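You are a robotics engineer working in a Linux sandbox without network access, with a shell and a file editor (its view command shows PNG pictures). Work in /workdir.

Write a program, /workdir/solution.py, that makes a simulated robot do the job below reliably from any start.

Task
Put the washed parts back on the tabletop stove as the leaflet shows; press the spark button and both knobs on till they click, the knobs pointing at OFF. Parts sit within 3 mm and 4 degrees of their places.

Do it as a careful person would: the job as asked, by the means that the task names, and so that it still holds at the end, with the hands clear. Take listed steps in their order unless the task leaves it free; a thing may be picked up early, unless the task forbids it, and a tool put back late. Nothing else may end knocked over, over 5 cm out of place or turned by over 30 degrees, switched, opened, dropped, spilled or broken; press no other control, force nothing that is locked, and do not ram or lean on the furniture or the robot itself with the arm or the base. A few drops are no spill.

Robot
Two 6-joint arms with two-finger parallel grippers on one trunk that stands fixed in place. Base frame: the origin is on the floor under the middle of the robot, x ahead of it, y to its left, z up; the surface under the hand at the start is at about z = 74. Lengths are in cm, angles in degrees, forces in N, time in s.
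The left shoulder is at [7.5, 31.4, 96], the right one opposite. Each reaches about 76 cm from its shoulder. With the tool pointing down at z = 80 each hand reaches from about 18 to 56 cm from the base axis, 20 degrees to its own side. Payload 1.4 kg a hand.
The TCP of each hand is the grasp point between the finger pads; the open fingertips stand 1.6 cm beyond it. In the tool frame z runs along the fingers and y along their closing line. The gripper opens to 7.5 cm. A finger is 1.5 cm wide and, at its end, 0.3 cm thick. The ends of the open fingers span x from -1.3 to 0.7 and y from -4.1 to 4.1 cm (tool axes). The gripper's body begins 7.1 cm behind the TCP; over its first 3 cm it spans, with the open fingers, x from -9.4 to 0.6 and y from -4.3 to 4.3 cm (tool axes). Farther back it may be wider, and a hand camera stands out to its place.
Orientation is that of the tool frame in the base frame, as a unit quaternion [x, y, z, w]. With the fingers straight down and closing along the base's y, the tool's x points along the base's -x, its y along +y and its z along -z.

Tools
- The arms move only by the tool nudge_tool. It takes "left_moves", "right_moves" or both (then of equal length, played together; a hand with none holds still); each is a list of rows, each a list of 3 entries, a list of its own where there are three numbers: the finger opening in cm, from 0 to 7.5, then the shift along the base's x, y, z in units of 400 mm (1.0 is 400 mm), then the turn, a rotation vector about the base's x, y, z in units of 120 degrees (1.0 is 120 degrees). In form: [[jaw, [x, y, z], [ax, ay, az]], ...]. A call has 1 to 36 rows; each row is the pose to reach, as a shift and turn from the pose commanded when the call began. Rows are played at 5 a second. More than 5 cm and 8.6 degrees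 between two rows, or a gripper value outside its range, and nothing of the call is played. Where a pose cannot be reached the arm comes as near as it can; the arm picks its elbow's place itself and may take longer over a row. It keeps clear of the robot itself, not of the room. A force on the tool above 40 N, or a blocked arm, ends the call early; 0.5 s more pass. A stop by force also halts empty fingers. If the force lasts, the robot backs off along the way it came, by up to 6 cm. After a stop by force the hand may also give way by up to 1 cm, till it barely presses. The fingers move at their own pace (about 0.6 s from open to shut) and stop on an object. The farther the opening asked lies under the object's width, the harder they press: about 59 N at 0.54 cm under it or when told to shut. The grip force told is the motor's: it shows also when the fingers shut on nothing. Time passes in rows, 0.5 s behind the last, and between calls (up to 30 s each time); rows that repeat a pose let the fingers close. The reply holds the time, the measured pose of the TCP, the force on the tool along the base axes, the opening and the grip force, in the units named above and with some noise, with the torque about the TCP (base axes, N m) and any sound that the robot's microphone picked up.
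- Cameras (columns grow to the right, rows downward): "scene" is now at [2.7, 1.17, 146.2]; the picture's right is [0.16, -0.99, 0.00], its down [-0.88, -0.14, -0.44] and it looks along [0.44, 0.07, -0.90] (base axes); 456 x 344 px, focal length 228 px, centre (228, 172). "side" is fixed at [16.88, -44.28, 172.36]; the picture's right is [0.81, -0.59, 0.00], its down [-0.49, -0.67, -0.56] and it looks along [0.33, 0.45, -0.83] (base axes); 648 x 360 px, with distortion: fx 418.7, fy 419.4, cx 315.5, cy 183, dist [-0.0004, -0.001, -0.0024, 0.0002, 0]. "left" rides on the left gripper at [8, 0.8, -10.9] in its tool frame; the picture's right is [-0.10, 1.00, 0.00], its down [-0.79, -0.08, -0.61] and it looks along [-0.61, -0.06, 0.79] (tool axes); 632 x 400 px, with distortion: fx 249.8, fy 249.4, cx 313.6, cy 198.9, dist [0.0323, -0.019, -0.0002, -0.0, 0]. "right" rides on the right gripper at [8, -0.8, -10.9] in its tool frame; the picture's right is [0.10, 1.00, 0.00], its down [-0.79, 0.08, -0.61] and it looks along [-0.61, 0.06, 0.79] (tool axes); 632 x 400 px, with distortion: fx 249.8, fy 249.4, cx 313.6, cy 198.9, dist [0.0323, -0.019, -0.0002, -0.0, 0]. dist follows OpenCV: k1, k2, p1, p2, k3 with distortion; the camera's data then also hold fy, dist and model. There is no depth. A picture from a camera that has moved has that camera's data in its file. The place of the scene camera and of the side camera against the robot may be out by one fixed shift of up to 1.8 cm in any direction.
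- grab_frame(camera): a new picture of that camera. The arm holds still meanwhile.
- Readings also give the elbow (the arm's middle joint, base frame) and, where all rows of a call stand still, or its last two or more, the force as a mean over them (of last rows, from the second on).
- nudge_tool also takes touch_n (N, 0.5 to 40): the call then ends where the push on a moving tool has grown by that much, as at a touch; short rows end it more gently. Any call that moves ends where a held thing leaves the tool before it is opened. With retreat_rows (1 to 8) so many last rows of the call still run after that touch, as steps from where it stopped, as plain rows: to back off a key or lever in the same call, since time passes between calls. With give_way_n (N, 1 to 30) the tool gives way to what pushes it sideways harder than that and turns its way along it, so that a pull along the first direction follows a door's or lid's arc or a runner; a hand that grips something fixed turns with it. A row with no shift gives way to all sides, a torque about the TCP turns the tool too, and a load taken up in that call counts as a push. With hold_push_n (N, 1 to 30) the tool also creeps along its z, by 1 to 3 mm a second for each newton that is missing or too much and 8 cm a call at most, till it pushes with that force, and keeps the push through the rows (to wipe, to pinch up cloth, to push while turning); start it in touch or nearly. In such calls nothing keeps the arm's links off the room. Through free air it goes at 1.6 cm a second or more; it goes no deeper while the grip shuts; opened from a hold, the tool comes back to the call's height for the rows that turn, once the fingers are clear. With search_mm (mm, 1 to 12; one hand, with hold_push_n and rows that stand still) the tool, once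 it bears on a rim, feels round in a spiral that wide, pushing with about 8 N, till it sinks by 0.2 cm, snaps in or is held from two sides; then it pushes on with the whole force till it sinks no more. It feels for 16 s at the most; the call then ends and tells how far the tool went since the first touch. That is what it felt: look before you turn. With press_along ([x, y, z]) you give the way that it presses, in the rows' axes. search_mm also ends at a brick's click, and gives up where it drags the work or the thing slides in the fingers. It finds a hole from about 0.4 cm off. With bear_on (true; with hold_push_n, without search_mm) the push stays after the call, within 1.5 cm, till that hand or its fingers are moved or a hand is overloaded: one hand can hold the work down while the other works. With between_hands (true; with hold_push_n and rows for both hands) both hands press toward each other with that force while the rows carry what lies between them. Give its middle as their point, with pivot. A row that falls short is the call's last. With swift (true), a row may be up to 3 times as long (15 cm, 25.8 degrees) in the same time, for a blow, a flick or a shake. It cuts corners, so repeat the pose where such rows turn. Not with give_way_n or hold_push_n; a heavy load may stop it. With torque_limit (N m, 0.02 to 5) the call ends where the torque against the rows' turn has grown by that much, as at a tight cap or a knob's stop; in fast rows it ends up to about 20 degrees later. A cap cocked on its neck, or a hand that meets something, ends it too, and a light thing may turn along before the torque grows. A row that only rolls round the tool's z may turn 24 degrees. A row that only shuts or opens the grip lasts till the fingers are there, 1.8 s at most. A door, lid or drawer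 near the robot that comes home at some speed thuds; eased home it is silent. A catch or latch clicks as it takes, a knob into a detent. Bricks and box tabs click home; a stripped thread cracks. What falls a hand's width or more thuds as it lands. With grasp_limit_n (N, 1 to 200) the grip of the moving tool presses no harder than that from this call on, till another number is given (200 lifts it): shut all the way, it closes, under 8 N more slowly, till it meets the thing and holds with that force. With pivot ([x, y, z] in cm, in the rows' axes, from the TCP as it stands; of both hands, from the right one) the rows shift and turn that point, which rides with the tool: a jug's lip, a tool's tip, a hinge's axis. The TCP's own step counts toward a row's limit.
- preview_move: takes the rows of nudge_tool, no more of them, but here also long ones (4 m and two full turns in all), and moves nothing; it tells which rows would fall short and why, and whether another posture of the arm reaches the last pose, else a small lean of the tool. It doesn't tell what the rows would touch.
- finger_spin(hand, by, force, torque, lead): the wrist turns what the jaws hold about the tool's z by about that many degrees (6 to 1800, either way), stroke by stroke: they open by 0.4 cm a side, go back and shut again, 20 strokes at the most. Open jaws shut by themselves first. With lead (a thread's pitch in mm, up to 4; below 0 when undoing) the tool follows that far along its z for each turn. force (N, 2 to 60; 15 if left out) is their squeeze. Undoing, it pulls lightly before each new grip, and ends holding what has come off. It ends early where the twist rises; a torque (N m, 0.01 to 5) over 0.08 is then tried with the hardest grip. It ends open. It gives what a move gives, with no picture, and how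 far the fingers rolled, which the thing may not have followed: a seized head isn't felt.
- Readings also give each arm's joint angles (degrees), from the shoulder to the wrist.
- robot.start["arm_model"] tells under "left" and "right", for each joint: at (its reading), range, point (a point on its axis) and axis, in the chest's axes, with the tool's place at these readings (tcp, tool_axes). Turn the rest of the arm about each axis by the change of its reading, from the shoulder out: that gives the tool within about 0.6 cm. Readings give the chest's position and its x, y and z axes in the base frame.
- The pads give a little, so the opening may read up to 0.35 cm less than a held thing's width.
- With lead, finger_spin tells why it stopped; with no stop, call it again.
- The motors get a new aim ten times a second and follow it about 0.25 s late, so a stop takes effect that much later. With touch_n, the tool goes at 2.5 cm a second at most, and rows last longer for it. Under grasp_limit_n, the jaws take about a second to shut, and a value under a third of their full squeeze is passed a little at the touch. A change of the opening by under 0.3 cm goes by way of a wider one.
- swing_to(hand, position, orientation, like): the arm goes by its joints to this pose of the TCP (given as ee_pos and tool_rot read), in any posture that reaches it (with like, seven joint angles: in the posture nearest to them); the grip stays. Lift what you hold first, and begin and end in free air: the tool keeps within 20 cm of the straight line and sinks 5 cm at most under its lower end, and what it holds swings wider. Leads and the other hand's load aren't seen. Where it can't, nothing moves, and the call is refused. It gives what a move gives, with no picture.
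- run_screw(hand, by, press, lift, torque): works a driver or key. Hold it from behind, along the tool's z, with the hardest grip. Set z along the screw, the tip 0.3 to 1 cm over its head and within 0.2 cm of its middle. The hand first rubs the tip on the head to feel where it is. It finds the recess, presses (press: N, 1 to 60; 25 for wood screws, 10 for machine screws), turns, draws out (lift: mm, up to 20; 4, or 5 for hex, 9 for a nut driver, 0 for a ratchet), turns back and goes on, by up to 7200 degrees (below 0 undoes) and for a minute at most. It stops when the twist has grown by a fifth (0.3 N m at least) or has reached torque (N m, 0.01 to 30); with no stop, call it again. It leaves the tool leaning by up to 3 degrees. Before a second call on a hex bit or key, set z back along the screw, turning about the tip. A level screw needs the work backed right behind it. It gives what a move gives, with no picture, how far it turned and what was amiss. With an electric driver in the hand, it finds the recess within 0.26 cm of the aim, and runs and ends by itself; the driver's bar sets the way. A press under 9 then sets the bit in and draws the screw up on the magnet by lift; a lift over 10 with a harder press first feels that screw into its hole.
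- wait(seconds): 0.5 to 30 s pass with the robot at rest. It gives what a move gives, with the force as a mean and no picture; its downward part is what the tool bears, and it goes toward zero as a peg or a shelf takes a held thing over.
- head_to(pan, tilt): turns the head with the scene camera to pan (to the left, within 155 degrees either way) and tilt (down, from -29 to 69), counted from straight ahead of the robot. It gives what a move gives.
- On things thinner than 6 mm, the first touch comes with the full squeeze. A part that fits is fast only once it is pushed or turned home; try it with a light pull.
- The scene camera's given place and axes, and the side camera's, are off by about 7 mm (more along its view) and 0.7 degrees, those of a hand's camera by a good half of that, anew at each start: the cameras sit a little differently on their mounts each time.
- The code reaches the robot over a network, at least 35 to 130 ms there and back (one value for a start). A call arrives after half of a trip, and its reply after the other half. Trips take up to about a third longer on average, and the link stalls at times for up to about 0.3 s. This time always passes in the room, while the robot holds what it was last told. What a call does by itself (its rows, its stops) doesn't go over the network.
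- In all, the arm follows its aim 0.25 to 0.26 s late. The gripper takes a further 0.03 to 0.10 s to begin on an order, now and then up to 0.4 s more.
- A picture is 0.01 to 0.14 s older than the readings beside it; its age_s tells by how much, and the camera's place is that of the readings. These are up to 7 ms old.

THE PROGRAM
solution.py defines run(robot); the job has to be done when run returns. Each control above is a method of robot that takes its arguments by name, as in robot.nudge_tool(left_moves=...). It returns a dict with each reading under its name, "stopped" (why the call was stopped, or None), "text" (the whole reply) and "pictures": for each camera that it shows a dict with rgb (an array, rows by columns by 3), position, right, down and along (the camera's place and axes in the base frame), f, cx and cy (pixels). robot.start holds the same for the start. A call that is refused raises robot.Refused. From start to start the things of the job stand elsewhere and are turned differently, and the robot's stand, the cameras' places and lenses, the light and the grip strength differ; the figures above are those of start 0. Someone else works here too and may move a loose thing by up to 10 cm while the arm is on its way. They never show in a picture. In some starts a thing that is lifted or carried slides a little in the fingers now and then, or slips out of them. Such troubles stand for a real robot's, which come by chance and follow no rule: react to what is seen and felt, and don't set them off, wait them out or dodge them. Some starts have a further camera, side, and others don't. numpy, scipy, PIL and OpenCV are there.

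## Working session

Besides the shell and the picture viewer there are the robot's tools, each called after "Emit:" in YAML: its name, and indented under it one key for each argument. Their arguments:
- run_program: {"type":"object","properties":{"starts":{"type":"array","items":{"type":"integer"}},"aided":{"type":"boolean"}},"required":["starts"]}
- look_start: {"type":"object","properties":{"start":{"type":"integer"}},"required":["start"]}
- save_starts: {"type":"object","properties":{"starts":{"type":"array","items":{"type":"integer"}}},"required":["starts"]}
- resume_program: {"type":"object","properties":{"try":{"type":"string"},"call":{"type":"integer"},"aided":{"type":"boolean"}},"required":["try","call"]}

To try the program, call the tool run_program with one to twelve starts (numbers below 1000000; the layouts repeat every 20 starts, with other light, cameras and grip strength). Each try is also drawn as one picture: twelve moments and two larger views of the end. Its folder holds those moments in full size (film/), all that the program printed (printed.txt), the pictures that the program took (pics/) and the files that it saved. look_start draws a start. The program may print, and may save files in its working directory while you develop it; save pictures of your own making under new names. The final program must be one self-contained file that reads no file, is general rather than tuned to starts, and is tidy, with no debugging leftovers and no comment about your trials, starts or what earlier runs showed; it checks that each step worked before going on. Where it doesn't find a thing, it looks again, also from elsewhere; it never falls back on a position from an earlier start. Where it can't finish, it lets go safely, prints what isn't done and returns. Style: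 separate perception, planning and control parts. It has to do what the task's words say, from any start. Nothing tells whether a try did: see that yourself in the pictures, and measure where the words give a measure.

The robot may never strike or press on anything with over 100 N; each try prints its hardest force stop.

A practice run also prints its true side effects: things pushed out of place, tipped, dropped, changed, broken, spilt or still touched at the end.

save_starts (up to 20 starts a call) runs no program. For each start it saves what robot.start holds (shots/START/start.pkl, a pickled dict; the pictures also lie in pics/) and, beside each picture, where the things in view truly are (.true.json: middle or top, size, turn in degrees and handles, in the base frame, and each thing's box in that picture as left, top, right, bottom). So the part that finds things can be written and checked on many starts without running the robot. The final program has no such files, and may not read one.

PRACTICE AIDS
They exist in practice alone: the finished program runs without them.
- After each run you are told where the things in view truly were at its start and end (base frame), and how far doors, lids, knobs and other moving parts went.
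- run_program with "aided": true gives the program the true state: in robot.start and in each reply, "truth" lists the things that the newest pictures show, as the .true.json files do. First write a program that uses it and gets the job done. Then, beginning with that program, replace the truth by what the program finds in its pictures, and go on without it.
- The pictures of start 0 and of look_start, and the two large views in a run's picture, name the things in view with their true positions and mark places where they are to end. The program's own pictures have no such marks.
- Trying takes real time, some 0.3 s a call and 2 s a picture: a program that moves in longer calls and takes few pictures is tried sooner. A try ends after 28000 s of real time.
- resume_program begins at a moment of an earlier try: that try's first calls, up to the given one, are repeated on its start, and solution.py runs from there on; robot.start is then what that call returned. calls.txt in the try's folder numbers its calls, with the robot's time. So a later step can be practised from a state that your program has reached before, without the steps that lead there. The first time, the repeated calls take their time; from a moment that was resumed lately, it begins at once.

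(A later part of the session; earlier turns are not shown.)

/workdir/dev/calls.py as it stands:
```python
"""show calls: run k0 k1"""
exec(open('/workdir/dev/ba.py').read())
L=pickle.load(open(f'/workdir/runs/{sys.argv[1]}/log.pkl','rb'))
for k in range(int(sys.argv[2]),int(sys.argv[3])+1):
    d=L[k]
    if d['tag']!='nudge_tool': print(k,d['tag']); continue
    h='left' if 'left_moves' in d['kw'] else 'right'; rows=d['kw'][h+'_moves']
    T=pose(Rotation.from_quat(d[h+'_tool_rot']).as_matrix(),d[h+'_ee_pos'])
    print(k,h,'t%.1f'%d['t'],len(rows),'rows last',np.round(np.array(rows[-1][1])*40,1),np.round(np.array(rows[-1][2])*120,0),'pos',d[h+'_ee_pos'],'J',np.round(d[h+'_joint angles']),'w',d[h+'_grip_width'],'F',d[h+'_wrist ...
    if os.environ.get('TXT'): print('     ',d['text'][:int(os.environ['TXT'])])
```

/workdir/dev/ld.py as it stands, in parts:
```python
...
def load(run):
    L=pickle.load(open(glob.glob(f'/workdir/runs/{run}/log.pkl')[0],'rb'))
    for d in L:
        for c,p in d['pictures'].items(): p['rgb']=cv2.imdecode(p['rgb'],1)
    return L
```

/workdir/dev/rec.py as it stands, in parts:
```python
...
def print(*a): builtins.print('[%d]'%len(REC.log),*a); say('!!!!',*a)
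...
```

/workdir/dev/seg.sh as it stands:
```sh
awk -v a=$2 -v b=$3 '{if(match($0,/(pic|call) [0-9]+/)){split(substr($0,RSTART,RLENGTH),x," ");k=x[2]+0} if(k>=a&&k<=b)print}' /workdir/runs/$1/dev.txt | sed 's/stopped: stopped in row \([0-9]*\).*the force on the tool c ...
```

Emit:
run_program:
  starts: [28,29,30,31,32,33,35,36,37,38,39,27]
  aided: true

```text
start 28: the program ran to its end; ended at 743 s after 358 calls; force stops 0; side effects: none; picture: runs/013_start28/film.png
truly, at the start (base frame, cm): tabletop stove middle [40.6, 8.0, 78.3], turned -90.0 degrees; drip pan middle [50.6, 48.9, 75.3], turned -90.0 degrees; pan support middle [31.3, 48.9, 77.3], turned -90.0 degrees; large burner head middle [54.6, 34.2, 75.7], turned -90.0 degrees; large flame ring middle [43.0, -38.9, 75.2], turned 28.0 degrees; large burner cap middle [36.6, 34.2, 75.3], turned -90.0 degrees; drip pan middle [60.2, -35.0, 75.2], turned -61.0 degrees; pan support middle [28.7, -29.4, 77.3], turned -5.0 degrees; small burner head middle [58.4, -17.4, 75.7], turned -176.0 degrees; small flame ring middle [45.6, 34.2, 75.2], turned -90.0 degrees; small burner cap middle [46.1, -22.5, 75.3], turned -83.0 degrees; stove knob middle [24.0, 35.0, 76.0], turned 66.0 degrees; stove knob middle [38.2, -14.9, 76.0], turned -120.0 degrees; spark button middle [41.1, -30.0, 75.6], turned 102.0 degrees; teal draining board middle [41.1, 43.2, 74.3], turned -90.0 degrees; green draining board middle [41.1, -27.2, 74.3], turned -90.0 degrees
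truly, at the end (base frame, cm): tabletop stove middle [40.6, 8.0, 78.3], turned -90.0 degrees; drip pan middle [44.0, 17.6, 81.3], turned -124.0 degrees; pan support middle [43.9, 17.6, 83.6], turned -180.0 degrees; large burner head middle [44.0, 17.5, 82.5], turned -111.0 degrees; large flame ring middle [44.0, 17.5, 83.6], turned 118.0 degrees; large burner cap middle [44.0, 17.6, 84.4], turned -130.0 degrees; drip pan middle [44.1, -1.6, 81.3], turned -73.0 degrees; pan support middle [44.0, -1.5, 83.6], turned 0.0 degrees; small burner head middle [44.0, -1.5, 82.5], turned -147.0 degrees; small flame ring middle [44.0, -1.5, 83.6], turned -120.0 degrees; small burner cap middle [44.0, -1.5, 84.4], turned -53.0 degrees; stove knob middle [31.2, 17.5, 82.0], turned -88.0 degrees; stove knob middle [31.2, -1.5, 82.0], turned -91.0 degrees; spark button middle [31.2, 8.0, 81.6], turned 161.0 degrees; teal draining board middle [41.1, 43.2, 74.3], turned -90.0 degrees; green draining board middle [41.1, -27.2, 74.3], turned -90.0 degrees
[359] All parts are in their places.

start 29: the program ran to its end; ended at 718 s after 351 calls; force stops 0; side effects: none; picture: runs/013_start29/film.png
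truly, at the start (base frame, cm): tabletop stove middle [45.7, 2.4, 78.3], turned -91.0 degrees; drip pan middle [55.6, 43.9, 75.3], turned -90.0 degrees; pan support middle [36.3, 43.9, 77.3], turned -90.0 degrees; large burner head middle [59.6, 29.2, 75.7], turned -90.0 degrees; large flame ring middle [50.6, -23.2, 75.2], turned -90.0 degrees; large burner cap middle [41.6, 29.2, 75.3], turned -90.0 degrees; drip pan middle [60.1, -46.2, 75.3], turned 173.0 degrees; pan support middle [35.6, -47.1, 77.2], turned 174.0 degrees; small burner head middle [70.6, -27.8, 75.1], turned 163.0 degrees; small flame ring middle [50.6, 29.2, 75.2], turned -90.0 degrees; small burner cap middle [39.7, -27.1, 75.3], turned 87.0 degrees; stove knob middle [33.2, 31.0, 76.0], turned 5.0 degrees; stove knob middle [31.0, -25.6, 76.0], turned -64.0 degrees; spark button middle [49.0, -30.7, 75.6], turned 0.0 degrees; teal draining board middle [46.1, 38.2, 74.3], turned -90.0 degrees; green draining board middle [46.1, -32.2, 74.3], turned -90.0 degrees
truly, at the end (base frame, cm): tabletop stove middle [45.7, 2.4, 78.3], turned -91.0 degrees; drip pan middle [49.3, 11.8, 81.3], turned -110.0 degrees; pan support middle [49.3, 11.7, 83.6], turned 179.0 degrees; large burner head middle [49.2, 11.8, 82.5], turned -110.0 degrees; large flame ring middle [49.2, 11.8, 83.6], turned 90.0 degrees; large burner cap middle [49.2, 11.9, 84.4], turned -120.0 degrees; drip pan middle [48.7, -7.2, 81.3], turned 168.0 degrees; pan support middle [48.7, -7.2, 83.6], turned -91.0 degrees; small burner head middle [48.8, -7.2, 82.5], turned -168.0 degrees; small flame ring middle [48.9, -7.3, 83.6], turned -130.0 degrees; small burner cap middle [48.9, -7.3, 84.4], turned 108.0 degrees; stove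 knob middle [36.4, 12.1, 82.0], turned -90.0 degrees; stove knob middle [36.0, -6.9, 82.0], turned -92.0 degrees; spark button middle [36.2, 2.6, 81.6], turned 50.0 degrees; teal draining board middle [46.1, 38.2, 74.3], turned -90.0 degrees; green draining board middle [46.1, -32.2, 74.3], turned -90.0 degrees
[352] All parts are in their places.

start 30: the program ran to its end; ended at 816 s after 265 calls; force stops 0; side effects: none; picture: runs/013_start30/film.png
truly, at the start (base frame, cm): tabletop stove middle [50.7, 8.0, 78.3], turned -90.0 degrees; drip pan middle [61.9, 48.2, 75.3], turned -89.0 degrees; pan support middle [42.6, 48.0, 77.3], turned -89.0 degrees; large burner head middle [66.0, 33.5, 75.7], turned -89.0 degrees; large flame ring middle [52.2, -17.0, 75.2], turned -122.0 degrees; large burner cap middle [48.0, 33.3, 75.3], turned -89.0 degrees; drip pan middle [73.1, -30.2, 75.1], turned -151.0 degrees; pan support middle [41.4, -33.9, 77.3], turned -87.0 degrees; small burner head middle [68.5, -3.5, 75.1], turned -5.0 degrees; small flame ring middle [57.0, 33.4, 75.2], turned -89.0 degrees; small burner cap middle [43.3, -16.4, 75.3], turned -46.0 degrees; stove knob middle [39.0, 33.3, 76.0], turned -89.0 degrees; stove knob middle [33.7, -22.9, 76.0], turned -74.0 degrees; spark button middle [50.8, -25.8, 75.6], turned -87.0 degrees; green draining board middle [50.9, -27.6, 74.3], turned -87.0 degrees; teal draining board middle [52.4, 42.4, 74.3], turned -89.0 degrees
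truly, at the end (base frame, cm): tabletop stove middle [50.7, 8.0, 78.3], turned -90.0 degrees; drip pan middle [54.0, 17.6, 81.3], turned -158.0 degrees; pan support middle [42.6, 48.0, 77.3], turned -89.0 degrees; large burner head middle [66.0, 33.5, 75.7], turned -89.0 degrees; large flame ring middle [52.2, -17.0, 75.2], turned -122.0 degrees; large burner cap middle [48.0, 33.3, 75.3], turned -89.0 degrees; drip pan middle [73.1, -30.2, 75.1], turned -151.0 degrees; pan support middle [41.4, -33.9, 77.3], turned -87.0 degrees; small burner head middle [68.5, -3.5, 75.1], turned -5.0 degrees; small flame ring middle [57.0, 33.4, 75.2], turned -89.0 degrees; small burner cap middle [43.3, -16.4, 75.3], turned -46.0 degrees; stove knob middle [39.0, 33.3, 76.0], turned -89.0 degrees; stove knob middle [33.7, -22.9, 76.0], turned -74.0 degrees; spark button middle [50.8, -25.8, 75.6], turned -87.0 degrees; teal draining board middle [52.4, 42.4, 74.3], turned -89.0 degrees; green draining board middle [50.9, -27.6, 74.3], turned -87.0 degrees
[94] no drip pan was found; trying again
[107] no drip pan was found; trying again
[120] no drip pan was found; trying again
[133] no drip pan was found; trying again
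[146] no drip pan was found; trying again
[159] no drip pan was found; trying again
[172] no drip pan was found; trying again
[185] no drip pan was found; trying again
[198] no drip pan was found; trying again
[211] no drip pan was found; trying again
[224] no drip pan was found; trying again
[237] no drip pan was found; trying again
[250] no drip pan was found; trying again
[263] no drip pan was found; trying again
[266] Not done: right drip pan, left large burner head, right small burner head, left large flame ring, right small flame ring, left large burner cap, right small burner cap, left pan support, right pan support, left stove knob, right stove knob, spark button.

start 31: the program ran to its end; ended at 703 s after 330 calls; force stops 0; side effects: none; picture: runs/013_start31/film.png
truly, at the start (base frame, cm): tabletop stove middle [40.6, 8.0, 78.3], turned -90.0 degrees; drip pan middle [51.6, 48.1, 75.3], turned -92.0 degrees; pan support middle [32.3, 48.7, 77.3], turned -92.0 degrees; large burner head middle [55.1, 33.2, 75.7], turned -92.0 degrees; large flame ring middle [45.6, -18.2, 75.2], turned -90.0 degrees; large burner cap middle [37.1, 33.8, 75.3], turned -92.0 degrees; drip pan middle [58.8, -33.7, 75.3], turned -156.0 degrees; pan support middle [31.3, -32.9, 77.3], turned -90.0 degrees; small burner head middle [43.0, -34.4, 75.7], turned 94.0 degrees; small flame ring middle [46.1, 33.5, 75.2], turned -92.0 degrees; small burner cap middle [60.5, -20.3, 74.7], turned 1.0 degrees; stove knob middle [24.6, 31.0, 76.0], turned 147.0 degrees; stove knob middle [28.8, -14.5, 76.0], turned 97.0 degrees; spark button middle [44.9, -29.3, 75.6], turned 71.0 degrees; green draining board middle [41.1, -27.2, 74.3], turned -90.0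 degrees; teal draining board middle [41.9, 42.7, 74.3], turned -92.0 degrees
truly, at the end (base frame, cm): tabletop stove middle [40.6, 8.0, 78.3], turned -90.0 degrees; drip pan middle [43.9, 17.6, 81.3], turned -111.0 degrees; pan support middle [43.9, 17.6, 83.6], turned 180.0 degrees; large burner head middle [43.9, 17.5, 82.5], turned -121.0 degrees; large flame ring middle [43.9, 17.5, 83.6], turned -9.0 degrees; large burner cap middle [44.0, 17.5, 84.4], turned -141.0 degrees; drip pan middle [44.0, -1.5, 81.3], turned -154.0 degrees; pan support middle [44.1, -1.3, 83.6], turned 0.0 degrees; small burner head middle [43.9, -1.5, 82.5], turned 114.0 degrees; small flame ring middle [43.9, -1.4, 83.6], turned -132.0 degrees; small burner cap middle [43.9, -1.4, 84.4], turned 31.0 degrees; stove knob middle [24.6, 31.0, 76.0], turned 147.0 degrees; stove knob middle [28.8, -14.5, 76.0], turned 97.0 degrees; spark button middle [44.9, -29.3, 75.6], turned 71.0 degrees; teal draining board middle [41.9, 42.7, 74.3], turned -92.0 degrees; green draining board middle [41.1, -27.2, 74.3], turned -90.0 degrees
[277] the left hand did not get through; trying again
[281] the left hand did not get through; trying again
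[285] the left hand did not get through; trying again
[289] the left hand did not get through; trying again
[293] the left hand did not get through; trying again
[297] the left hand did not get through; trying again
[301] the left hand did not get through; trying again
[305] the left hand did not get through; trying again
[309] the left hand did not get through; trying again
[313] the left hand did not get through; trying again
[317] the left hand did not get through; trying again
[321] the left hand did not get through; trying again
[325] the left hand did not get through; trying again
[329] the left hand did not get through; trying again
[331] Not done: left stove knob, right stove knob, spark button.

start 32: the program ran to its end; ended at 785 s after 376 calls; force stops 0; side effects: none; picture: runs/013_start32/film.png
truly, at the start (base frame, cm): tabletop stove middle [50.6, 18.0, 78.3], turned -90.0 degrees; drip pan middle [60.6, 58.9, 75.3], turned -90.0 degrees; pan support middle [41.3, 58.9, 77.3], turned -90.0 degrees; large burner head middle [64.6, 44.2, 75.7], turned -90.0 degrees; large flame ring middle [54.3, -6.5, 75.2], turned 69.0 degrees; large burner cap middle [46.6, 44.2, 75.3], turned -90.0 degrees; drip pan middle [65.2, -30.5, 75.3], turned -16.0 degrees; pan support middle [39.9, -31.8, 77.2], turned 80.0 degrees; small burner head middle [67.2, -17.2, 75.7], turned 27.0 degrees; small flame ring middle [55.6, 44.2, 75.2], turned -90.0 degrees; small burner cap middle [44.0, -11.0, 75.3], turned 136.0 degrees; stove knob middle [37.6, 44.2, 76.0], turned -90.0 degrees; stove knob middle [35.9, -5.9, 76.0], turned 25.0 degrees; spark button middle [43.9, -17.7, 75.6], turned -58.0 degrees; green draining board middle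 [51.1, -17.2, 74.3], turned -90.0 degrees; teal draining board middle [51.1, 53.2, 74.3], turned -90.0 degrees
truly, at the end (base frame, cm): tabletop stove middle [50.6, 18.0, 78.3], turned -90.0 degrees; drip pan middle [54.1, 27.6, 81.3], turned -88.0 degrees; pan support middle [54.1, 27.4, 83.6], turned 180.0 degrees; large burner head middle [53.9, 27.5, 82.5], turned -79.0 degrees; large flame ring middle [53.9, 27.5, 83.6], turned 80.0 degrees; large burner cap middle [54.0, 27.6, 84.4], turned -109.0 degrees; drip pan middle [54.0, 8.4, 81.3], turned 41.0 degrees; pan support middle [54.0, 8.5, 83.6], turned -180.0 degrees; small burner head middle [54.0, 8.6, 82.5], turned 48.0 degrees; small flame ring middle [54.0, 8.6, 83.6], turned -129.0 degrees; small burner cap middle [54.0, 8.6, 84.4], turned 167.0 degrees; stove knob middle [41.2, 27.5, 82.0], turned -89.0 degrees; stove knob middle [41.2, 8.5, 82.0], turned -88.0 degrees; spark button middle [41.2, 18.0, 81.6], turned 4.0 degrees; teal draining board middle [51.1, 53.2, 74.3], turned -90.0 degrees
[377] All parts are in their places.

start 33: the program ran to its end; ended at 429 s after 212 calls; force stops 0; side effects: none; picture: runs/013_start33/film.png
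truly, at the start (base frame, cm): tabletop stove middle [35.6, 3.0, 78.3], turned -90.0 degrees; drip pan middle [46.8, 44.0, 75.3], turned -89.0 degrees; pan support middle [27.5, 43.6, 77.3], turned -89.0 degrees; large burner head middle [51.2, 29.4, 75.7], turned -89.0 degrees; large flame ring middle [29.1, -24.2, 75.2], turned -125.0 degrees; large burner cap middle [33.2, 29.1, 75.3], turned -89.0 degrees; drip pan middle [44.2, -39.2, 75.3], turned -92.0 degrees; pan support middle [27.9, -46.8, 77.3], turned 84.0 degrees; small burner head middle [57.6, -35.9, 75.1], turned 126.0 degrees; small flame ring middle [42.2, 29.2, 75.2], turned -89.0 degrees; small burner cap middle [21.3, -20.2, 75.3], turned 79.0 degrees; stove knob middle [24.5, 31.6, 76.0], turned -10.0 degrees; stove knob middle [21.0, -26.9, 76.0], turned -72.0 degrees; spark button middle [35.0, -31.4, 75.6], turned -92.0 degrees; green draining board middle [34.9, -33.2, 74.3], turned -92.0 degrees; teal draining board middle [37.5, 38.1, 74.3], turned -89.0 degrees
truly, at the end (base frame, cm): tabletop stove middle [35.6, 3.0, 78.3], turned -90.0 degrees; drip pan middle [39.0, 12.5, 81.3], turned -141.0 degrees; pan support middle [27.5, 43.6, 77.3], turned -89.0 degrees; large burner head middle [39.0, 12.4, 82.5], turned -129.0 degrees; large flame ring middle [29.1, -24.2, 75.2], turned -125.0 degrees; large burner cap middle [33.2, 29.1, 75.3], turned -89.0 degrees; drip pan middle [39.0, -6.4, 81.3], turned -42.0 degrees; pan support middle [27.9, -46.8, 77.3], turned 84.0 degrees; small burner head middle [39.0, -6.4, 82.5], turned 175.0 degrees; small flame ring middle [42.2, 29.2, 75.2], turned -89.0 degrees; small burner cap middle [21.3, -20.2, 75.3], turned 79.0 degrees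; stove knob middle [24.5, 31.6, 76.0], turned -10.0 degrees; stove knob middle [21.0, -26.9, 76.0], turned -72.0 degrees; spark button middle [35.0, -31.4, 75.6], turned -92.0 degrees; teal draining board middle [37.5, 38.1, 74.3], turned -89.0 degrees; green draining board middle [34.9, -33.2, 74.3], turned -92.0 degrees
[120] the fingers did not get round the large flame ring; trying again
[127] the fingers did not get round the large flame ring; trying again
[134] the fingers did not get round the large flame ring; trying again
[141] the fingers did not get round the large flame ring; trying again
[148] the fingers did not get round the large flame ring; trying again
[155] the fingers did not get round the large flame ring; trying again
[162] the fingers did not get round the large flame ring; trying again
[169] the fingers did not get round the large flame ring; trying again
[176] the fingers did not get round the large flame ring; trying again
[183] the fingers did not get round the large flame ring; trying again
[190] the fingers did not get round the large flame ring; trying again
[197] the fingers did not get round the large flame ring; trying again
[204] the fingers did not get round the large flame ring; trying again
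[211] the fingers did not get round the large flame ring; trying again
[213] Not done: left large flame ring, right small flame ring, left large burner cap, right small burner cap, left pan support, right pan support, left stove knob, right stove knob, spark button.

start 35: the program ran to its end; ended at 797 s after 413 calls; force stops 0; side effects: none; picture: runs/013_start35/film.png
truly, at the start (base frame, cm): tabletop stove middle [45.7, 8.0, 78.3], turned -90.0 degrees; drip pan middle [55.6, 48.9, 75.3], turned -90.0 degrees; pan support middle [36.3, 48.9, 77.3], turned -90.0 degrees; large burner head middle [59.6, 34.2, 75.7], turned -90.0 degrees; large flame ring middle [50.6, -18.2, 75.2], turned -90.0 degrees; large burner cap middle [41.6, 34.2, 75.3], turned -90.0 degrees; drip pan middle [54.0, -37.7, 75.3], turned 10.0 degrees; pan support middle [36.3, -32.9, 77.3], turned -90.0 degrees; small burner head middle [69.3, -30.0, 75.1], turned 126.0 degrees; small flame ring middle [50.6, 34.2, 75.2], turned -90.0 degrees; small burner cap middle [41.6, -18.2, 75.3], turned -90.0 degrees; stove knob middle [33.1, 36.7, 76.0], turned 137.0 degrees; stove knob middle [27.9, -19.1, 75.9], turned 14.0 degrees; spark button middle [36.5, -20.8, 75.6], turned -16.0 degrees; teal draining board middle [46.1, 43.2, 74.3], turned -90.0 degrees; green draining board middle [46.1, -27.2, 74.3], turned -90.0 degrees
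truly, at the end (base frame, cm): tabletop stove middle [45.7, 8.0, 78.3], turned -90.0 degrees; drip pan middle [49.0, 17.6, 81.3], turned -158.0 degrees; pan support middle [49.0, 17.5, 83.6], turned 180.0 degrees; large burner head middle [48.9, 17.5, 82.5], turned -110.0 degrees; large flame ring middle [48.9, 17.5, 83.6], turned 10.0 degrees; large burner cap middle [48.9, 17.5, 84.4], turned -110.0 degrees; drip pan middle [48.9, -1.6, 81.3], turned 15.0 degrees; pan support middle [49.0, -1.6, 83.6], turned 0.0 degrees; small burner head middle [49.0, -1.5, 82.5], turned 160.0 degrees; small flame ring middle [49.0, -1.4, 83.6], turned -131.0 degrees; small burner cap middle [49.0, -1.5, 84.4], turned -80.0 degrees; stove knob middle [36.2, 17.5, 82.0], turned -89.0 degrees; stove knob middle [36.2, -1.5, 82.0], turned -91.0 degrees; spark button middle [36.2, 8.0, 81.6], turned 24.0 degrees; teal draining board middle [46.1, 43.2, 74.3], turned -90.0 degrees; green draining board middle [46.1, -27.2, 74.3], turned -90.0 degrees
[101] the small burner head is not where it was; trying again
[414] All parts are in their places.

start 36: the program ran to its end; ended at 961 s after 425 calls; force stops 0; side effects: none; picture: runs/013_start36/film.png
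truly, at the start (base frame, cm): tabletop stove middle [50.6, 8.0, 78.3], turned -90.0 degrees; drip pan middle [60.6, 48.9, 75.3], turned -90.0 degrees; pan support middle [41.3, 48.9, 77.3], turned -90.0 degrees; large burner head middle [64.6, 34.2, 75.7], turned -90.0 degrees; large flame ring middle [73.9, -16.8, 74.6], turned 160.0 degrees; large burner cap middle [46.6, 34.2, 75.3], turned -90.0 degrees; drip pan middle [58.6, -39.6, 75.3], turned 11.0 degrees; pan support middle [40.6, -37.3, 77.3], turned -178.0 degrees; small burner head middle [64.6, -18.2, 75.7], turned -90.0 degrees; small flame ring middle [55.6, 34.2, 75.2], turned -90.0 degrees; small burner cap middle [57.8, -18.6, 75.3], turned 132.0 degrees; stove knob middle [37.6, 34.2, 76.0], turned -90.0 degrees; stove knob middle [33.4, -9.9, 75.4], turned -15.0 degrees; spark button middle [51.3, -20.1, 75.6], turned 1.0 degrees; green draining board middle [51.1, -27.2, 74.3], turned -90.0 degrees; teal draining board middle [51.1, 43.2, 74.3], turned -90.0 degrees
truly, at the end (base frame, cm): tabletop stove middle [50.6, 8.0, 78.3], turned -90.0 degrees; drip pan middle [54.1, 17.5, 81.3], turned -169.0 degrees; pan support middle [54.0, 17.7, 83.6], turned -178.0 degrees; large burner head middle [54.1, 17.5, 82.5], turned -100.0 degrees; large flame ring middle [54.1, 17.5, 83.6], turned -145.0 degrees; large burner cap middle [54.0, 17.6, 84.4], turned -110.0 degrees; drip pan middle [54.0, -1.6, 81.3], turned 18.0 degrees; pan support middle [54.0, -1.6, 83.6], turned -90.0 degrees; small burner head middle [54.0, -1.4, 82.5], turned -70.0 degrees; small flame ring middle [54.0, -1.4, 83.6], turned -119.0 degrees; small burner cap middle [54.0, -1.4, 84.4], turned 151.0 degrees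; stove knob middle [41.2, 17.5, 82.0], turned -88.0 degrees; stove knob middle [41.2, -1.5, 82.0], turned -91.0 degrees; spark button middle [41.2, 8.0, 81.6], turned 40.0 degrees; teal draining board middle [51.1, 43.2, 74.3], turned -90.0 degrees; green draining board middle [51.1, -27.2, 74.3], turned -90.0 degrees
[426] All parts are in their places.

start 37: the program ran to its end; ended at 931 s after 467 calls; force stops 0; side effects: none; picture: runs/013_start37/film.png
truly, at the start (base frame, cm): tabletop stove middle [45.6, 13.0, 78.3], turned -90.0 degrees; drip pan middle [55.6, 53.9, 75.3], turned -90.0 degrees; pan support middle [36.3, 53.9, 77.3], turned -90.0 degrees; large burner head middle [59.6, 39.2, 75.7], turned -90.0 degrees; large flame ring middle [49.5, -14.4, 75.2], turned -90.0 degrees; large burner cap middle [41.6, 39.2, 75.3], turned -90.0 degrees; drip pan middle [63.2, -32.4, 75.3], turned 54.0 degrees; pan support middle [34.6, -33.3, 77.3], turned 82.0 degrees; small burner head middle [70.5, -14.6, 75.1], turned -109.0 degrees; small flame ring middle [50.6, 39.2, 75.2], turned -90.0 degrees; small burner cap middle [29.6, -19.3, 75.3], turned 97.0 degrees; stove knob middle [33.9, 42.9, 76.0], turned -129.0 degrees; stove knob middle [32.1, -11.6, 76.0], turned 143.0 degrees; spark button middle [52.3, -19.7, 75.6], turned 95.0 degrees; teal draining board middle [46.1, 48.2, 74.3], turned -90.0 degrees; green draining board middle [45.1, -23.5, 74.3], turned -90.0 degrees
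truly, at the end (base frame, cm): tabletop stove middle [45.6, 13.0, 78.3], turned -90.0 degrees; drip pan middle [48.9, 22.6, 81.3], turned -169.0 degrees; pan support middle [48.9, 22.5, 83.6], turned 180.0 degrees; large burner head middle [49.0, 22.5, 82.5], turned -100.0 degrees; large flame ring middle [48.9, 22.5, 83.6], turned 38.0 degrees; large burner cap middle [48.9, 22.5, 84.4], turned -121.0 degrees; drip pan middle [48.9, 3.4, 81.3], turned 75.0 degrees; pan support middle [48.9, 3.5, 83.6], turned 90.0 degrees; small burner head middle [48.9, 3.5, 82.5], turned -80.0 degrees; small flame ring middle [48.9, 3.4, 83.6], turned -130.0 degrees; small burner cap middle [48.9, 3.4, 84.4], turned 127.0 degrees; stove knob middle [36.2, 22.5, 82.0], turned -89.0 degrees; stove knob middle [36.2, 3.5, 82.0], turned -88.0 degrees; spark button middle [36.2, 13.0, 81.6], turned 144.0 degrees; teal draining board middle [46.1, 48.2, 74.3], turned -90.0 degrees; green draining board middle [45.1, -23.4, 74.3], turned -90.0 degrees
[326] the right pan support does not go home; trying again
[327] the pan support cannot be put down as it is held; trying again
[468] All parts are in their places.

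start 38: the program ran to its end; ended at 677 s after 336 calls; force stops 0; side effects: none; picture: runs/013_start38/film.png
truly, at the start (base frame, cm): tabletop stove middle [40.6, 8.0, 78.3], turned -90.0 degrees; drip pan middle [50.6, 48.9, 75.3], turned -90.0 degrees; pan support middle [31.3, 48.9, 77.3], turned -90.0 degrees; large burner head middle [54.6, 34.2, 75.7], turned -90.0 degrees; large flame ring middle [47.0, -15.7, 75.2], turned -173.0 degrees; large burner cap middle [36.6, 34.2, 75.3], turned -90.0 degrees; drip pan middle [59.5, -36.2, 75.2], turned -23.0 degrees; pan support middle [37.8, -41.7, 77.2], turned -161.0 degrees; small burner head middle [62.8, -19.1, 75.1], turned -71.0 degrees; small flame ring middle [45.6, 34.2, 75.2], turned -90.0 degrees; small burner cap middle [40.7, -24.5, 75.3], turned 84.0 degrees; stove knob middle [24.2, 36.9, 76.0], turned 63.0 degrees; stove knob middle [29.0, -15.2, 76.0], turned 67.0 degrees; spark button middle [46.9, -22.2, 75.6], turned 73.0 degrees; green draining board middle [41.1, -27.2, 74.3], turned -90.0 degrees; teal draining board middle [41.1, 43.2, 74.3], turned -90.0 degrees
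truly, at the end (base frame, cm): tabletop stove middle [40.6, 8.0, 78.3], turned -90.0 degrees; drip pan middle [44.0, 17.6, 81.3], turned -149.0 degrees; pan support middle [44.0, 17.5, 83.6], turned 180.0 degrees; large burner head middle [44.0, 17.6, 82.5], turned -120.0 degrees; large flame ring middle [44.0, 17.6, 83.6], turned -34.0 degrees; large burner cap middle [44.0, 17.6, 84.4], turned -120.0 degrees; drip pan middle [44.0, -1.6, 81.3], turned -29.0 degrees; pan support middle [44.0, -1.5, 83.6], turned -90.0 degrees; small burner head middle [44.0, -1.5, 82.5], turned -41.0 degrees; small flame ring middle [44.0, -1.5, 83.6], turned -140.0 degrees; small burner cap middle [44.0, -1.5, 84.4], turned 114.0 degrees; stove knob middle [24.2, 36.9, 76.0], turned 63.0 degrees; stove knob middle [29.0, -15.2, 76.0], turned 67.0 degrees; spark button middle [46.9, -22.2, 75.6], turned 73.0 degrees; teal draining board middle [41.1, 43.2, 74.3], turned -90.0 degrees; green draining board middle [41.1, -27.2, 74.3], turned -90.0 degrees
[282] the left hand did not get through; trying again
[286] the left hand did not get through; trying again
[290] the left hand did not get through; trying again
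[294] the left hand did not get through; trying again
[298] the left hand did not get through; trying again
[302] the left hand did not get through; trying again
[306] the left hand did not get through; trying again
[310] the left hand did not get through; trying again
[314] the left hand did not get through; trying again
[318] the left hand did not get through; trying again
[322] the left hand did not get through; trying again
[326] the left hand did not get through; trying again
[330] the left hand did not get through; trying again
[334] the left hand did not get through; trying again
[337] Not done: left stove knob, right stove knob, spark button.

start 39: the program ran to its end; ended at 723 s after 351 calls; force stops 0; side effects: none; picture: runs/013_start39/film.png
truly, at the start (base frame, cm): tabletop stove middle [40.6, 12.7, 78.3], turned -90.0 degrees; drip pan middle [50.6, 53.9, 75.3], turned -90.0 degrees; pan support middle [31.3, 53.9, 77.3], turned -90.0 degrees; large burner head middle [54.6, 39.2, 75.7], turned -90.0 degrees; large flame ring middle [42.3, -17.0, 75.2], turned -87.0 degrees; large burner cap middle [24.4, 42.0, 75.3], turned -81.0 degrees; drip pan middle [58.5, -35.9, 75.2], turned -161.0 degrees; pan support middle [31.0, -29.6, 77.3], turned -91.0 degrees; small burner head middle [67.0, -15.2, 75.1], turned 131.0 degrees; small flame ring middle [45.6, 39.2, 75.2], turned -90.0 degrees; small burner cap middle [33.9, -16.5, 75.3], turned -30.0 degrees; stove knob middle [23.1, 33.3, 75.7], turned 2.0 degrees; stove knob middle [27.6, -14.9, 76.0], turned -91.0 degrees; spark button middle [41.0, -22.4, 75.6], turned -91.0 degrees; green draining board middle [40.9, -24.2, 74.3], turned -91.0 degrees; teal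 draining board middle [41.1, 48.2, 74.3], turned -90.0 degrees
truly, at the end (base frame, cm): tabletop stove middle [40.6, 12.7, 78.3], turned -90.0 degrees; drip pan middle [43.9, 22.2, 81.3], turned -158.0 degrees; pan support middle [43.9, 22.3, 83.6], turned -180.0 degrees; large burner head middle [43.9, 22.3, 82.5], turned -112.0 degrees; large flame ring middle [43.9, 22.2, 83.6], turned -7.0 degrees; large burner cap middle [43.9, 22.3, 84.4], turned 128.0 degrees; drip pan middle [44.1, 3.2, 81.3], turned -117.0 degrees; pan support middle [44.0, 3.2, 83.6], turned -90.0 degrees; small burner head middle [44.0, 3.2, 82.5], turned 161.0 degrees; small flame ring middle [44.0, 3.3, 83.6], turned -140.0 degrees; small burner cap middle [44.0, 3.2, 84.4], turned -20.0 degrees; stove knob middle [31.1, 22.2, 82.0], turned -89.0 degrees; stove knob middle [31.2, 3.2, 82.0], turned -91.0 degrees; spark button middle [31.2, 12.7, 81.6], turned -81.0 degrees; teal draining board middle [41.1, 48.2, 74.3], turned -90.0 degrees; green draining board middle [40.9, -24.2, 74.3], turned -91.0 degrees
[189] the large burner cap has slipped from the fingers; trying again
[352] All parts are in their places.

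start 27: the program ran to its end; ended at 797 s after 380 calls; force stops 0; side effects: none; picture: runs/013_start27/film.png
truly, at the start (base frame, cm): tabletop stove middle [40.7, 8.0, 78.3], turned -90.0 degrees; drip pan middle [50.6, 48.9, 75.3], turned -90.0 degrees; pan support middle [31.3, 48.9, 77.3], turned -90.0 degrees; large burner head middle [54.6, 34.2, 75.7], turned -90.0 degrees; large flame ring middle [45.6, -18.2, 75.2], turned -90.0 degrees; large burner cap middle [36.6, 34.2, 75.3], turned -90.0 degrees; drip pan middle [61.1, -33.6, 75.1], turned 57.0 degrees; pan support middle [37.0, -37.9, 77.3], turned 62.0 degrees; small burner head middle [55.3, -14.7, 75.7], turned 8.0 degrees; small flame ring middle [45.6, 34.2, 75.2], turned -90.0 degrees; small burner cap middle [34.8, -15.6, 75.3], turned -143.0 degrees; stove knob middle [29.3, 37.8, 76.0], turned 93.0 degrees; stove knob middle [24.2, -18.2, 76.0], turned -120.0 degrees; spark button middle [41.1, -25.4, 75.6], turned -90.0 degrees; green draining board middle [41.1, -27.2, 74.3], turned -90.0 degrees; teal draining board middle [41.1, 43.2, 74.3], turned -90.0 degrees
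truly, at the end (base frame, cm): tabletop stove middle [40.7, 8.0, 78.3], turned -90.0 degrees; drip pan middle [44.0, 17.6, 81.3], turned -124.0 degrees; pan support middle [44.0, 17.6, 83.6], turned -180.0 degrees; large burner head middle [44.0, 17.5, 82.5], turned -79.0 degrees; large flame ring middle [44.0, 17.5, 83.6], turned -10.0 degrees; large burner cap middle [44.0, 17.5, 84.4], turned -150.0 degrees; drip pan middle [43.9, -1.5, 81.3], turned 39.0 degrees; pan support middle [44.0, -1.5, 83.6], turned 90.0 degrees; small burner head middle [44.0, -1.5, 82.5], turned 59.0 degrees; small flame ring middle [44.1, -1.5, 83.6], turned -130.0 degrees; small burner cap middle [44.0, -1.4, 84.4], turned 167.0 degrees; stove knob middle [31.2, 17.5, 82.0], turned -89.0 degrees; stove knob middle [31.2, -1.5, 82.0], turned -91.0 degrees; spark button middle [31.2, 8.0, 81.6], turned -40.0 degrees; teal draining board middle [41.1, 43.2, 74.3], turned -90.0 degrees; green draining board middle [41.1, -27.2, 74.3], turned -90.0 degrees
[381] All parts are in their places.
```

```bash
cd /workdir; sh dev/seg.sh 013_start31 268 286; python dev/calls.py 013_start31 274 281; sh dev/seg.sh 013_start38 276 287;  sh dev/seg.sh 013_start33 112 128; python dev/calls.py 013_start33 113 121
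```

```text
   call 268 right {'touch_n': 8} F [2.5, 1.9, 2.2] w 0.59 
pic 269 r 0.82/2407 | n support 0.90,0.90/888 [-0.1  0.1  0.0 |-0.01 -0.01  0.00] at 45.13 -0.74 80.94 l0.1 y-134.4 TRUE [44.1, -1.3] y0.0 t0 z80.9 
     misfit 0.18 0.04 0.2
   jaws 2.37 -> 2.35
pic 272 r 0.81/2800 | n support 0.90,0.90/1132 [ 0.0 -0.2  0.2 | 0.08  0.16  0.04] at 45.13 -0.73 80.94 l0.2 y-134.4 TRUE [44.1, -1.3] y0.0 t0 z80.9 
     misfit 0.18 0.04 0.2
== left stove knob left cost 1.0 lean 5 from [25.3 31.5 74.5] direct
pic 275 l 0.90/1585 | tove knob 0.82,0.82/290 [ 0.4 -0.3 -0.8 | 0.02  0.07 -0.02] at 25.32 31.53 74.50 l0.6 y-123.2 TRUE [24.6, 31.0] y147.0 t0 z74.6 
!!!! the left hand did not get through; trying again
== left stove knob left cost 1.0 lean 5 from [25.3 31.5 74.5] direct
pic 279 l 0.90/1700 | tove knob 0.80,0.80/285 [ 0.1 -0.0  0.6 |-0.01  0.01  0.01] at 25.31 31.54 74.51 l0.7 y-122.6 TRUE [24.6, 31.0] y147.0 t0 z74.6 
!!!! the left hand did not get through; trying again
== left stove knob left cost 1.0 lean 6 from [25.3 31.5 74.5] direct
   travel miss [-0.1  0.0 -0.0 | 0.05 -0.05  1.06] slack 33.88
pic 283 l 0.91/1726 | tove knob 0.83,0.83/283 [-0.0 -0.0 -0.3 |-0.01  0.00 -0.03] at 25.30 31.54 74.49 l0.6 y-122.9 TRUE [24.6, 31.0] y147.0 t0 z74.6 
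!!!! the left hand did not get through; trying again
== left stove knob left cost 1.0 lean 5 from [25.3 31.5 74.5] direct
   travel miss [-0.1 -0.0  0.2 |-0.06  0.09  0.93] slack 34.11
274 left t607.9 17 rows last [ -0.2 -16.1 -15.7] [   6.    4. -122.] pos [24.14, 31.49, 83.35] J [  13.  -16.    0.  154.   39.   94. -104.] w 2.98 F [0.1, 1.6, 1.0] None
275 grab_frame
276 left t611.9 4 rows last [-0.  -0.1 -3.6] [ 1. -0. -1.] pos [24.12, 31.47, 81.63] J [  13.  -12.    0.  157.   33.   95. -104.] w 2.98 F [1.3, -0.1, 0.1] None
277 left t613.5 5 rows last [0.  0.  5.3] [-0.  0.  0.] pos [24.14, 31.57, 86.85] J [  13.  -21.    0.  149.   51.   94. -104.] w 2.98 F [0.5, -1.2, -0.6] None
278 left t614.7 2 rows last [-0.1 -0.  -2.8] [ 0. -0. -1.] pos [24.08, 31.5, 84.1] J [  13.  -18.    0.  154.   42.   95. -104.] w 2.98 F [0.0, 0.0, 0.4] None
279 grab_frame
280 left t618.6 4 rows last [-0.  -0.1 -3.9] [0. 0. 0.] pos [23.96, 31.43, 81.83] J [  14.  -13.    0.  157.   34.   95. -103.] w 2.98 F [-2.1, 0.9, 0.1] None
281 left t620.2 5 rows last [-0.1  0.   5.4] [-0.  0.  0.] pos [23.88, 31.41, 87.19] J [  14.  -23.    0.  149.   52.   95. -103.] w 2.98 F [0.3, 0.7, -1.2] None
pic 276 r 0.86/2781 | n support 0.93,0.93/1037 [-0.1 -0.1  0.3 |-0.01 -0.02  0.03] at 46.62 -1.71 80.93 l0.1 y-134.5 TRUE [44.0, -1.5] y-90.0 t0 z80.9 
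     misfit 0.02 0.03 0.3
== left stove knob left cost 1.7 lean 10 from [26.7 36.7 74.7] direct
pic 280 l 0.97/8 | tove knob 0.84,0.83/298 [ 0.4  0.1 -0.4 |-0.04 -0.02 -0.06] at 26.63 36.67 74.60 l0.4 y152.8 TRUE [24.2, 36.9] y63.0 t0 z74.6 
!!!! the left hand did not get through; trying again
== left stove knob left cost 1.6 lean 10 from [26.6 36.7 74.6] direct
   travel miss [-0.4 -0.1  0.3 | 0.03 -0.13  1.28] slack 34.16
pic 284 l 0.98/16 | tove knob 0.79,0.78/286 [-0.0  0.3  0.6 | 0.03  0.01  0.02] at 26.67 36.68 74.62 l0.5 y153.4 TRUE [24.2, 36.9] y63.0 t0 z74.6 
!!!! the left hand did not get through; trying again
== left stove knob left cost 1.8 lean 10 from [26.7 36.7 74.6] direct
   travel miss [-0.2  0.0 -0.0 |-0.04 -0.14  1.39] slack 34.02
pic 113 r 0.81/2929 | rner head 0.82,0.81/350 [-0.4  0.4  0.0 | 0.01  0.07 -0.05] at 38.92 -6.16 81.36 l0.6 y39.6 TRUE [39.0, -6.4] y175.0 t0 z81.4 
     misfit 0.07 -0.05 0.6
== left large flame ring right cost 1.7 lean 20 from [ 28.9 -23.9  74.6] direct
pic 115 r 0.89/1111 | lame ring 0.90,0.90/433 [-0.1  0.1 -0.0 |-0.04 -0.04  0.03] at 28.90 -23.96 74.63 l0.2 y-0.0 TRUE [29.1, -24.2] y-125.0 t0 z74.6 
pic 117 r 0.88/816 | lame ring 0.88,0.88/449 [ 0.1 -0.1  0.0 |-0.01 -0.02 -0.04] at 28.88 -23.98 74.59 l0.1 y-0.0 TRUE [29.1, -24.2] y-125.0 t0 z74.6 
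   call 118 right {'touch_n': 10} F [-0.9, 1.0, 0.7] w 7.43 
pic 119 r 0.87/817 | lame ring 0.87,0.87/449 [ 0.0 -0.0  0.0 |-0.01  0.01  0.01] at 28.87 -23.97 74.61 l0.1 y0.0 TRUE [29.1, -24.2] y-125.0 t0 z74.6 
!!!! the fingers did not get round the large flame ring; trying again
== left large flame ring right cost 1.6 lean 20 from [ 28.9 -24.   74.6] direct
   travel miss [-0.0  0.1  0.1 |-0.05 -0.02  1.02] slack 31.72
pic 122 r 0.89/1214 | lame ring 0.90,0.90/425 [-0.2  0.1 -0.0 |-0.02 -0.02  0.03] at 28.85 -23.99 74.64 l0.3 y-0.0 TRUE [29.1, -24.2] y-125.0 t0 z74.6 
pic 124 r 0.91/831 | lame ring 0.88,0.88/444 [ 0.0 -0.0  0.0 | 0.01  0.02 -0.01] at 28.87 -23.97 74.62 l0.3 y-0.0 TRUE [29.1, -24.2] y-125.0 t0 z74.6 
   call 125 right {'touch_n': 10} F [-1.5, 0.2, 1.6] w 7.43 
pic 126 r 0.87/820 | lame ring 0.89,0.89/447 [-0.0 -0.1  0.0 |-0.00  0.00 -0.00] at 28.87 -23.97 74.62 l0.3 y0.0 TRUE [29.1, -24.2] y-125.0 t0 z74.6 
!!!! the fingers did not get round the large flame ring; trying again
== left large flame ring right cost 1.6 lean 20 from [ 28.9 -24.   74.6] direct
   travel miss [ 0.1 -0.1  0.1 | 0.00  0.07  1.05] slack 31.68
113 grab_frame
114 right t269.1 9 rows last [ -9.8 -18.2  -6.8] [  4.  -9. -20.] pos [28.75, -23.43, 82.37] J [ 15.  -7.   0. 150.  14.  88.  -4.] w 7.43 F [1.1, 0.3, 0.6] None
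115 grab_frame
116 right t273.2 4 rows last [-0.  -0.1 -3.6] [-0.  0.  0.] pos [28.92, -23.75, 79.08] J [ 14.   1.   0. 153.   3.  87.  -4.] w 7.43 F [-0.2, -0.4, 0.7] None
117 grab_frame
118 right t275.7 5 rows last [ 0.  -0.  -2.1] [ 0.  0. -0.] pos [28.91, -23.75, 79.08] J [ 14.   1.   0. 153.   3.  87.  -4.] w 7.43 F [-0.9, 1.0, 0.7] None
119 grab_frame
120 right t278.8 5 rows last [ 0.  -0.1  5.5] [-0. -0.  0.] pos [28.93, -23.83, 84.43] J [ 14. -10.   0. 147.  21.  87.  -5.] w 7.43 F [0.1, 0.6, -0.6] None
121 right t281.0 1 rows last [-0.  -0.  -1.1] [ 0. -0. -0.] pos [28.86, -23.88, 83.45] J [ 14.  -9.   0. 149.  17.  87.  -5.] w 7.43 F [0.4, -0.6, 1.2] None
```

```bash
cd /workdir && python - <<'EOF'
import pickle
for r,ks in (('013_start31',(276,280)),('013_start38',(281,)),('013_start33',(116,118))):
    L=pickle.load(open(f'runs/{r}/log.pkl','rb'))
    for k in ks:
        t=L[k]['text']; print(r,k,t[:t.index('t:')][:700] if 't:' in t else t[:700]); print([ (key,L[k][key]) for key in L[k] if 'joint' in key or 'elbow' in key])
EOF
```

```text
013_start31 276 
[('left_joint angles', [13.3, -12.4, 0.0, 157.3, 32.9, 94.6, -103.9]), ('left_elbow', [2.41, 30.89, 121.98]), ('right_joint angles', [-40.1, 4.0, 0.0, 98.5, 78.2, 87.3, -37.6]), ('right_elbow', [8.65, -32.55, 122.31]), ("left joints allow a turn about the tool's z of", [0.0, -240.0])]
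013_start31 280 
[('left_joint angles', [13.9, -13.2, 0.0, 157.4, 33.7, 94.9, -103.3]), ('left_elbow', [2.17, 30.93, 121.62]), ('right_joint angles', [-40.1, 4.0, 0.0, 98.4, 78.2, 87.3, -37.6]), ('right_elbow', [8.65, -32.55, 122.31]), ("left joints allow a turn about the tool's z of", [0.0, -240.0])]
013_start38 281 
[('left_joint angles', [-41.4, -14.4, 0.0, 156.5, 34.2, 79.9, 110.4]), ('left_elbow', [2.3, 27.0, 121.72]), ('right_joint angles', [-40.4, -0.7, 0.0, 103.0, 77.1, 89.3, -41.1]), ('right_elbow', [7.22, -31.24, 122.1]), ("left joints allow a turn about the tool's z of", [0.0, 0.0])]
013_start33 116 
[('left_joint angles', [-36.3, 5.5, 0.0, 97.3, 79.3, 89.9, -36.4]), ('left_elbow', [9.63, 32.97, 122.41]), ('right_joint angles', [14.2, 0.9, 0.0, 153.4, 2.8, 87.4, -4.3]), ('right_elbow', [8.09, -29.36, 122.21]), ("right joints allow a turn about the tool's z of", [0.0, -100.0])]
013_start33 118 
[('left_joint angles', [-36.3, 5.5, 0.0, 97.3, 79.3, 89.9, -36.4]), ('left_elbow', [9.63, 32.97, 122.41]), ('right_joint angles', [14.2, 0.9, 0.0, 153.4, 2.8, 87.4, -4.3]), ('right_elbow', [8.09, -29.36, 122.21]), ("right joints allow a turn about the tool's z of", [0.0, -100.0])]
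```

```bash
cd /workdir && python - <<'EOF'
import pickle,glob
L=pickle.load(open('runs/013_start31/log.pkl','rb')); print(L[276]['text']); print()
L=pickle.load(open('runs/013_start33/log.pkl','rb')); print(L[118]['text'][-900:]); print(L[0]['arm_model']['right'])
import numpy as np
mx=[]
for f in sorted(glob.glob('runs/01[13]_*/log.pkl')):
    L=pickle.load(open(f,'rb'))
    J=np.array([d[h+'_joint angles'] for d in L for h in ('left','right') if h+'_joint angles' in d])
    print(f[5:16],J.min(0),J.max(0))
EOF
```

```text
t: 611.9
left_ee_pos: [24.12, 31.47, 81.63]
left_tool_rot: [0.852, 0.522, 0.042, -0.015]
left_wrist_force: [1.3, -0.1, 0.1]
left_torque: [0.02, 0.03, 0.0]
left_grip_width: 2.98
left_grip_force: 0.0
left_joint angles: [13.3, -12.4, 0.0, 157.3, 32.9, 94.6, -103.9]
left_elbow: [2.41, 30.89, 121.98]
left hand out of reach, approached as far as the arm can: row 2 (row 2: the arm would meet the robot's body; short by 1.4 cm and 1.0 degrees)
right_ee_pos: [24.12, -47.76, 98.8]
right_tool_rot: [0.022, 0.999, 0.021, 0.01]
right_wrist_force: [-0.5, 0.7, 0.8]
right_torque: [0.04, -0.02, 0.01]
right_grip_width: 2.35
right_grip_force: 0.1
right_joint angles: [-40.1, 4.0, 0.0, 98.5, 78.2, 87.3, -37.6]
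right_elbow: [8.65, -32.55, 122.31]
left joints allow a turn about the tool's z of: [0.0, -240.0]
chest position: [0.0, -0.01, 95.99]
chest axes: [[1.0, 0.0, 0.0], [0.0, 1.0, 0.0], [0.0, 0.0, 1.0]]
head pan, tilt: [7.1, 60.0]

7, 47.07, 98.82]
left_tool_rot: [0.001, 1.0, -0.011, -0.014]
left_wrist_force: [-0.1, 0.5, -1.0]
left_torque: [-0.03, 0.01, 0.05]
left_grip_width: 7.45
left_grip_force: 0.1
left_joint angles: [-36.3, 5.5, 0.0, 97.3, 79.3, 89.9, -36.4]
left_elbow: [9.63, 32.97, 122.41]
right_ee_pos: [28.91, -23.75, 79.08]
right_tool_rot: [-0.162, 0.966, 0.039, 0.196]
right_wrist_force: [-0.9, 1.0, 0.7]
right_torque: [-0.01, -0.03, -0.01]
right_grip_width: 7.43
right_grip_force: 0.0
right_joint angles: [14.2, 0.9, 0.0, 153.4, 2.8, 87.4, -4.3]
right_elbow: [8.09, -29.36, 122.21]
right hand out of reach, approached as far as the arm can: row 1 (row 1: the arm would meet the robot's body; short by 0.4 cm and 0.0 degrees)
right joints allow a turn about the tool's z of: [0.0, -100.0]
chest position: [-0.01, -0.01, 96.0]
chest axes: [[1.0, 0.0, 0.0], [0.0, 1.0, 0.0], [0.0, 0.0, 1.0]]
head pan, tilt: [7.0, 59.9]
{'at': [31.12, 15.92, 0.0, 84.45, 79.47, 90.1, 30.96], 'range': [[-148.0, 173.0], [-88.0, 118.0], [0.0, 0.0], [2.0, 175.0], [-88.0, 88.0], [2.0, 178.0], [-118.0, 118.0]], 'point': [[6.0, -30.0, -4.09], [7.71, -28.96, 0.0], [7.71, -28.96, 0.0], [13.91, -25.22, 25.39], [35.47, -12.2, 26.88], [38.87, -10.15, 19.49], [35.5, -12.2, 15.95]], 'axis': [[0.0, 0.0, 1.0], [-0.5169, 0.856, 0.0], [0.0, 0.0, 0.0], [-0.5169, 0.856, 0.0], [-0.5169, 0.856, 0.0], [-0.856, -0.5169, -0.0027], [0.0032, -0.0001, -1.0]], 'slides': [False, False, False, False, False, False, False], 'tcp': [31.14, -12.21, 2.83], 'tool_axes': [[-1.0, -0.0028, -0.0032], [-0.0028, 1.0, -0.0001], [0.0032, -0.0001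, -1.0]]}
011_start22 [-40.   -3.6   0.   15.7  -7.9  75.1 -99.3] [ 47.8  74.3   0.  143.   86.2 104.5  84.7]
011_start23 [ -45.    -6.4    0.    29.     0.6   67.  -107.4] [ 58.5  79.2   0.  139.4  84.  111.9  97.9]
011_start24 [-41.4  -6.3   0.   28.2  -0.4  80.1 -96.4] [ 56.1  68.1   0.  133.6  84.2 103.4  60.2]
011_start25 [ -39.2    1.     0.    23.1    4.4   74.5 -102.1] [ 59.3  71.2   0.  125.6  80.3 104.7  64. ]
011_start26 [ -38.6   -0.8    0.    22.4    9.    74.5 -110.8] [ 65.2  80.4   0.  140.   84.8 107.3  95.2]
011_start27 [ -56.3  -22.6    0.    30.2    8.3   48.5 -100.2] [ 67.1  69.9   0.  161.1  84.9 122.1 100.9]
011_start36 [ -39.1    3.9    0.    30.6   24.1   74.4 -105.8] [ 42.8  71.3   0.  100.2  84.9 105.5 105.5]
011_start41 [-48.4 -14.5   0.   35.6  -1.1  73.  -83.1] [ 60.1  69.6   0.  148.1  78.1 104.5 108. ]
013_start27 [ -39.8   -4.3    0.    39.6   20.9   76.3 -110.3] [ 64.4  67.4   0.  151.4  83.1 106.3  85.6]
013_start28 [ -46.6   -9.     0.    41.    17.7   74.9 -103. ] [ 64.5  66.7   0.  154.6  83.1 102.8  65. ]
013_start29 [-38.1   1.6   0.   36.  -14.2  81.8 -94.8] [ 46.4  72.6   0.  135.9  81.1 103.   84.9]
013_start30 [ -37.8    4.7    0.    44.1   18.3   74.7 -103.7] [ 41.7  68.4   0.   97.9  84.7 105.8 105.9]
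013_start31 [ -40.8  -22.9    0.    44.8   22.1   72.2 -108.5] [ 51.2  65.1   0.  157.5  78.9 105.1  84.9]
013_start32 [ -39.7   -2.2    0.    37.2   12.3   61.9 -107.6] [ 57.7  69.6   0.  131.3  82.9 110.5 100.7]
013_start33 [-39.5 -26.1   0.   44.8   2.8  76.7 -98.1] [ 50.1  67.1   0.  153.6  84.5 104.4  56.2]
013_start35 [ -38.8  -10.     0.    35.1  -20.3   74.3 -106. ] [ 67.2  72.    0.  151.8  84.1 105.1  92.9]
013_start36 [ -39.2   -4.6    0.    34.   -21.5   73.4 -105.7] [ 47.1  80.8   0.  129.2  86.6 105.5 107.1]
013_start37 [ -43.8   -6.1    0.    31.5  -19.8   81.  -111.5] [ 65.4  73.4   0.  139.3  78.8 108.7  76.3]
013_start38 [ -44.4  -24.9    0.    42.8   22.9   73.4 -106.6] [ 50.9  68.6   0.  157.1  87.7 102.6 112.7]
013_start39 [-43.5 -12.3   0.   39.6   9.8  81.3 -94. ] [ 70.6  71.    0.  158.   81.8 104.6  73.9]
```

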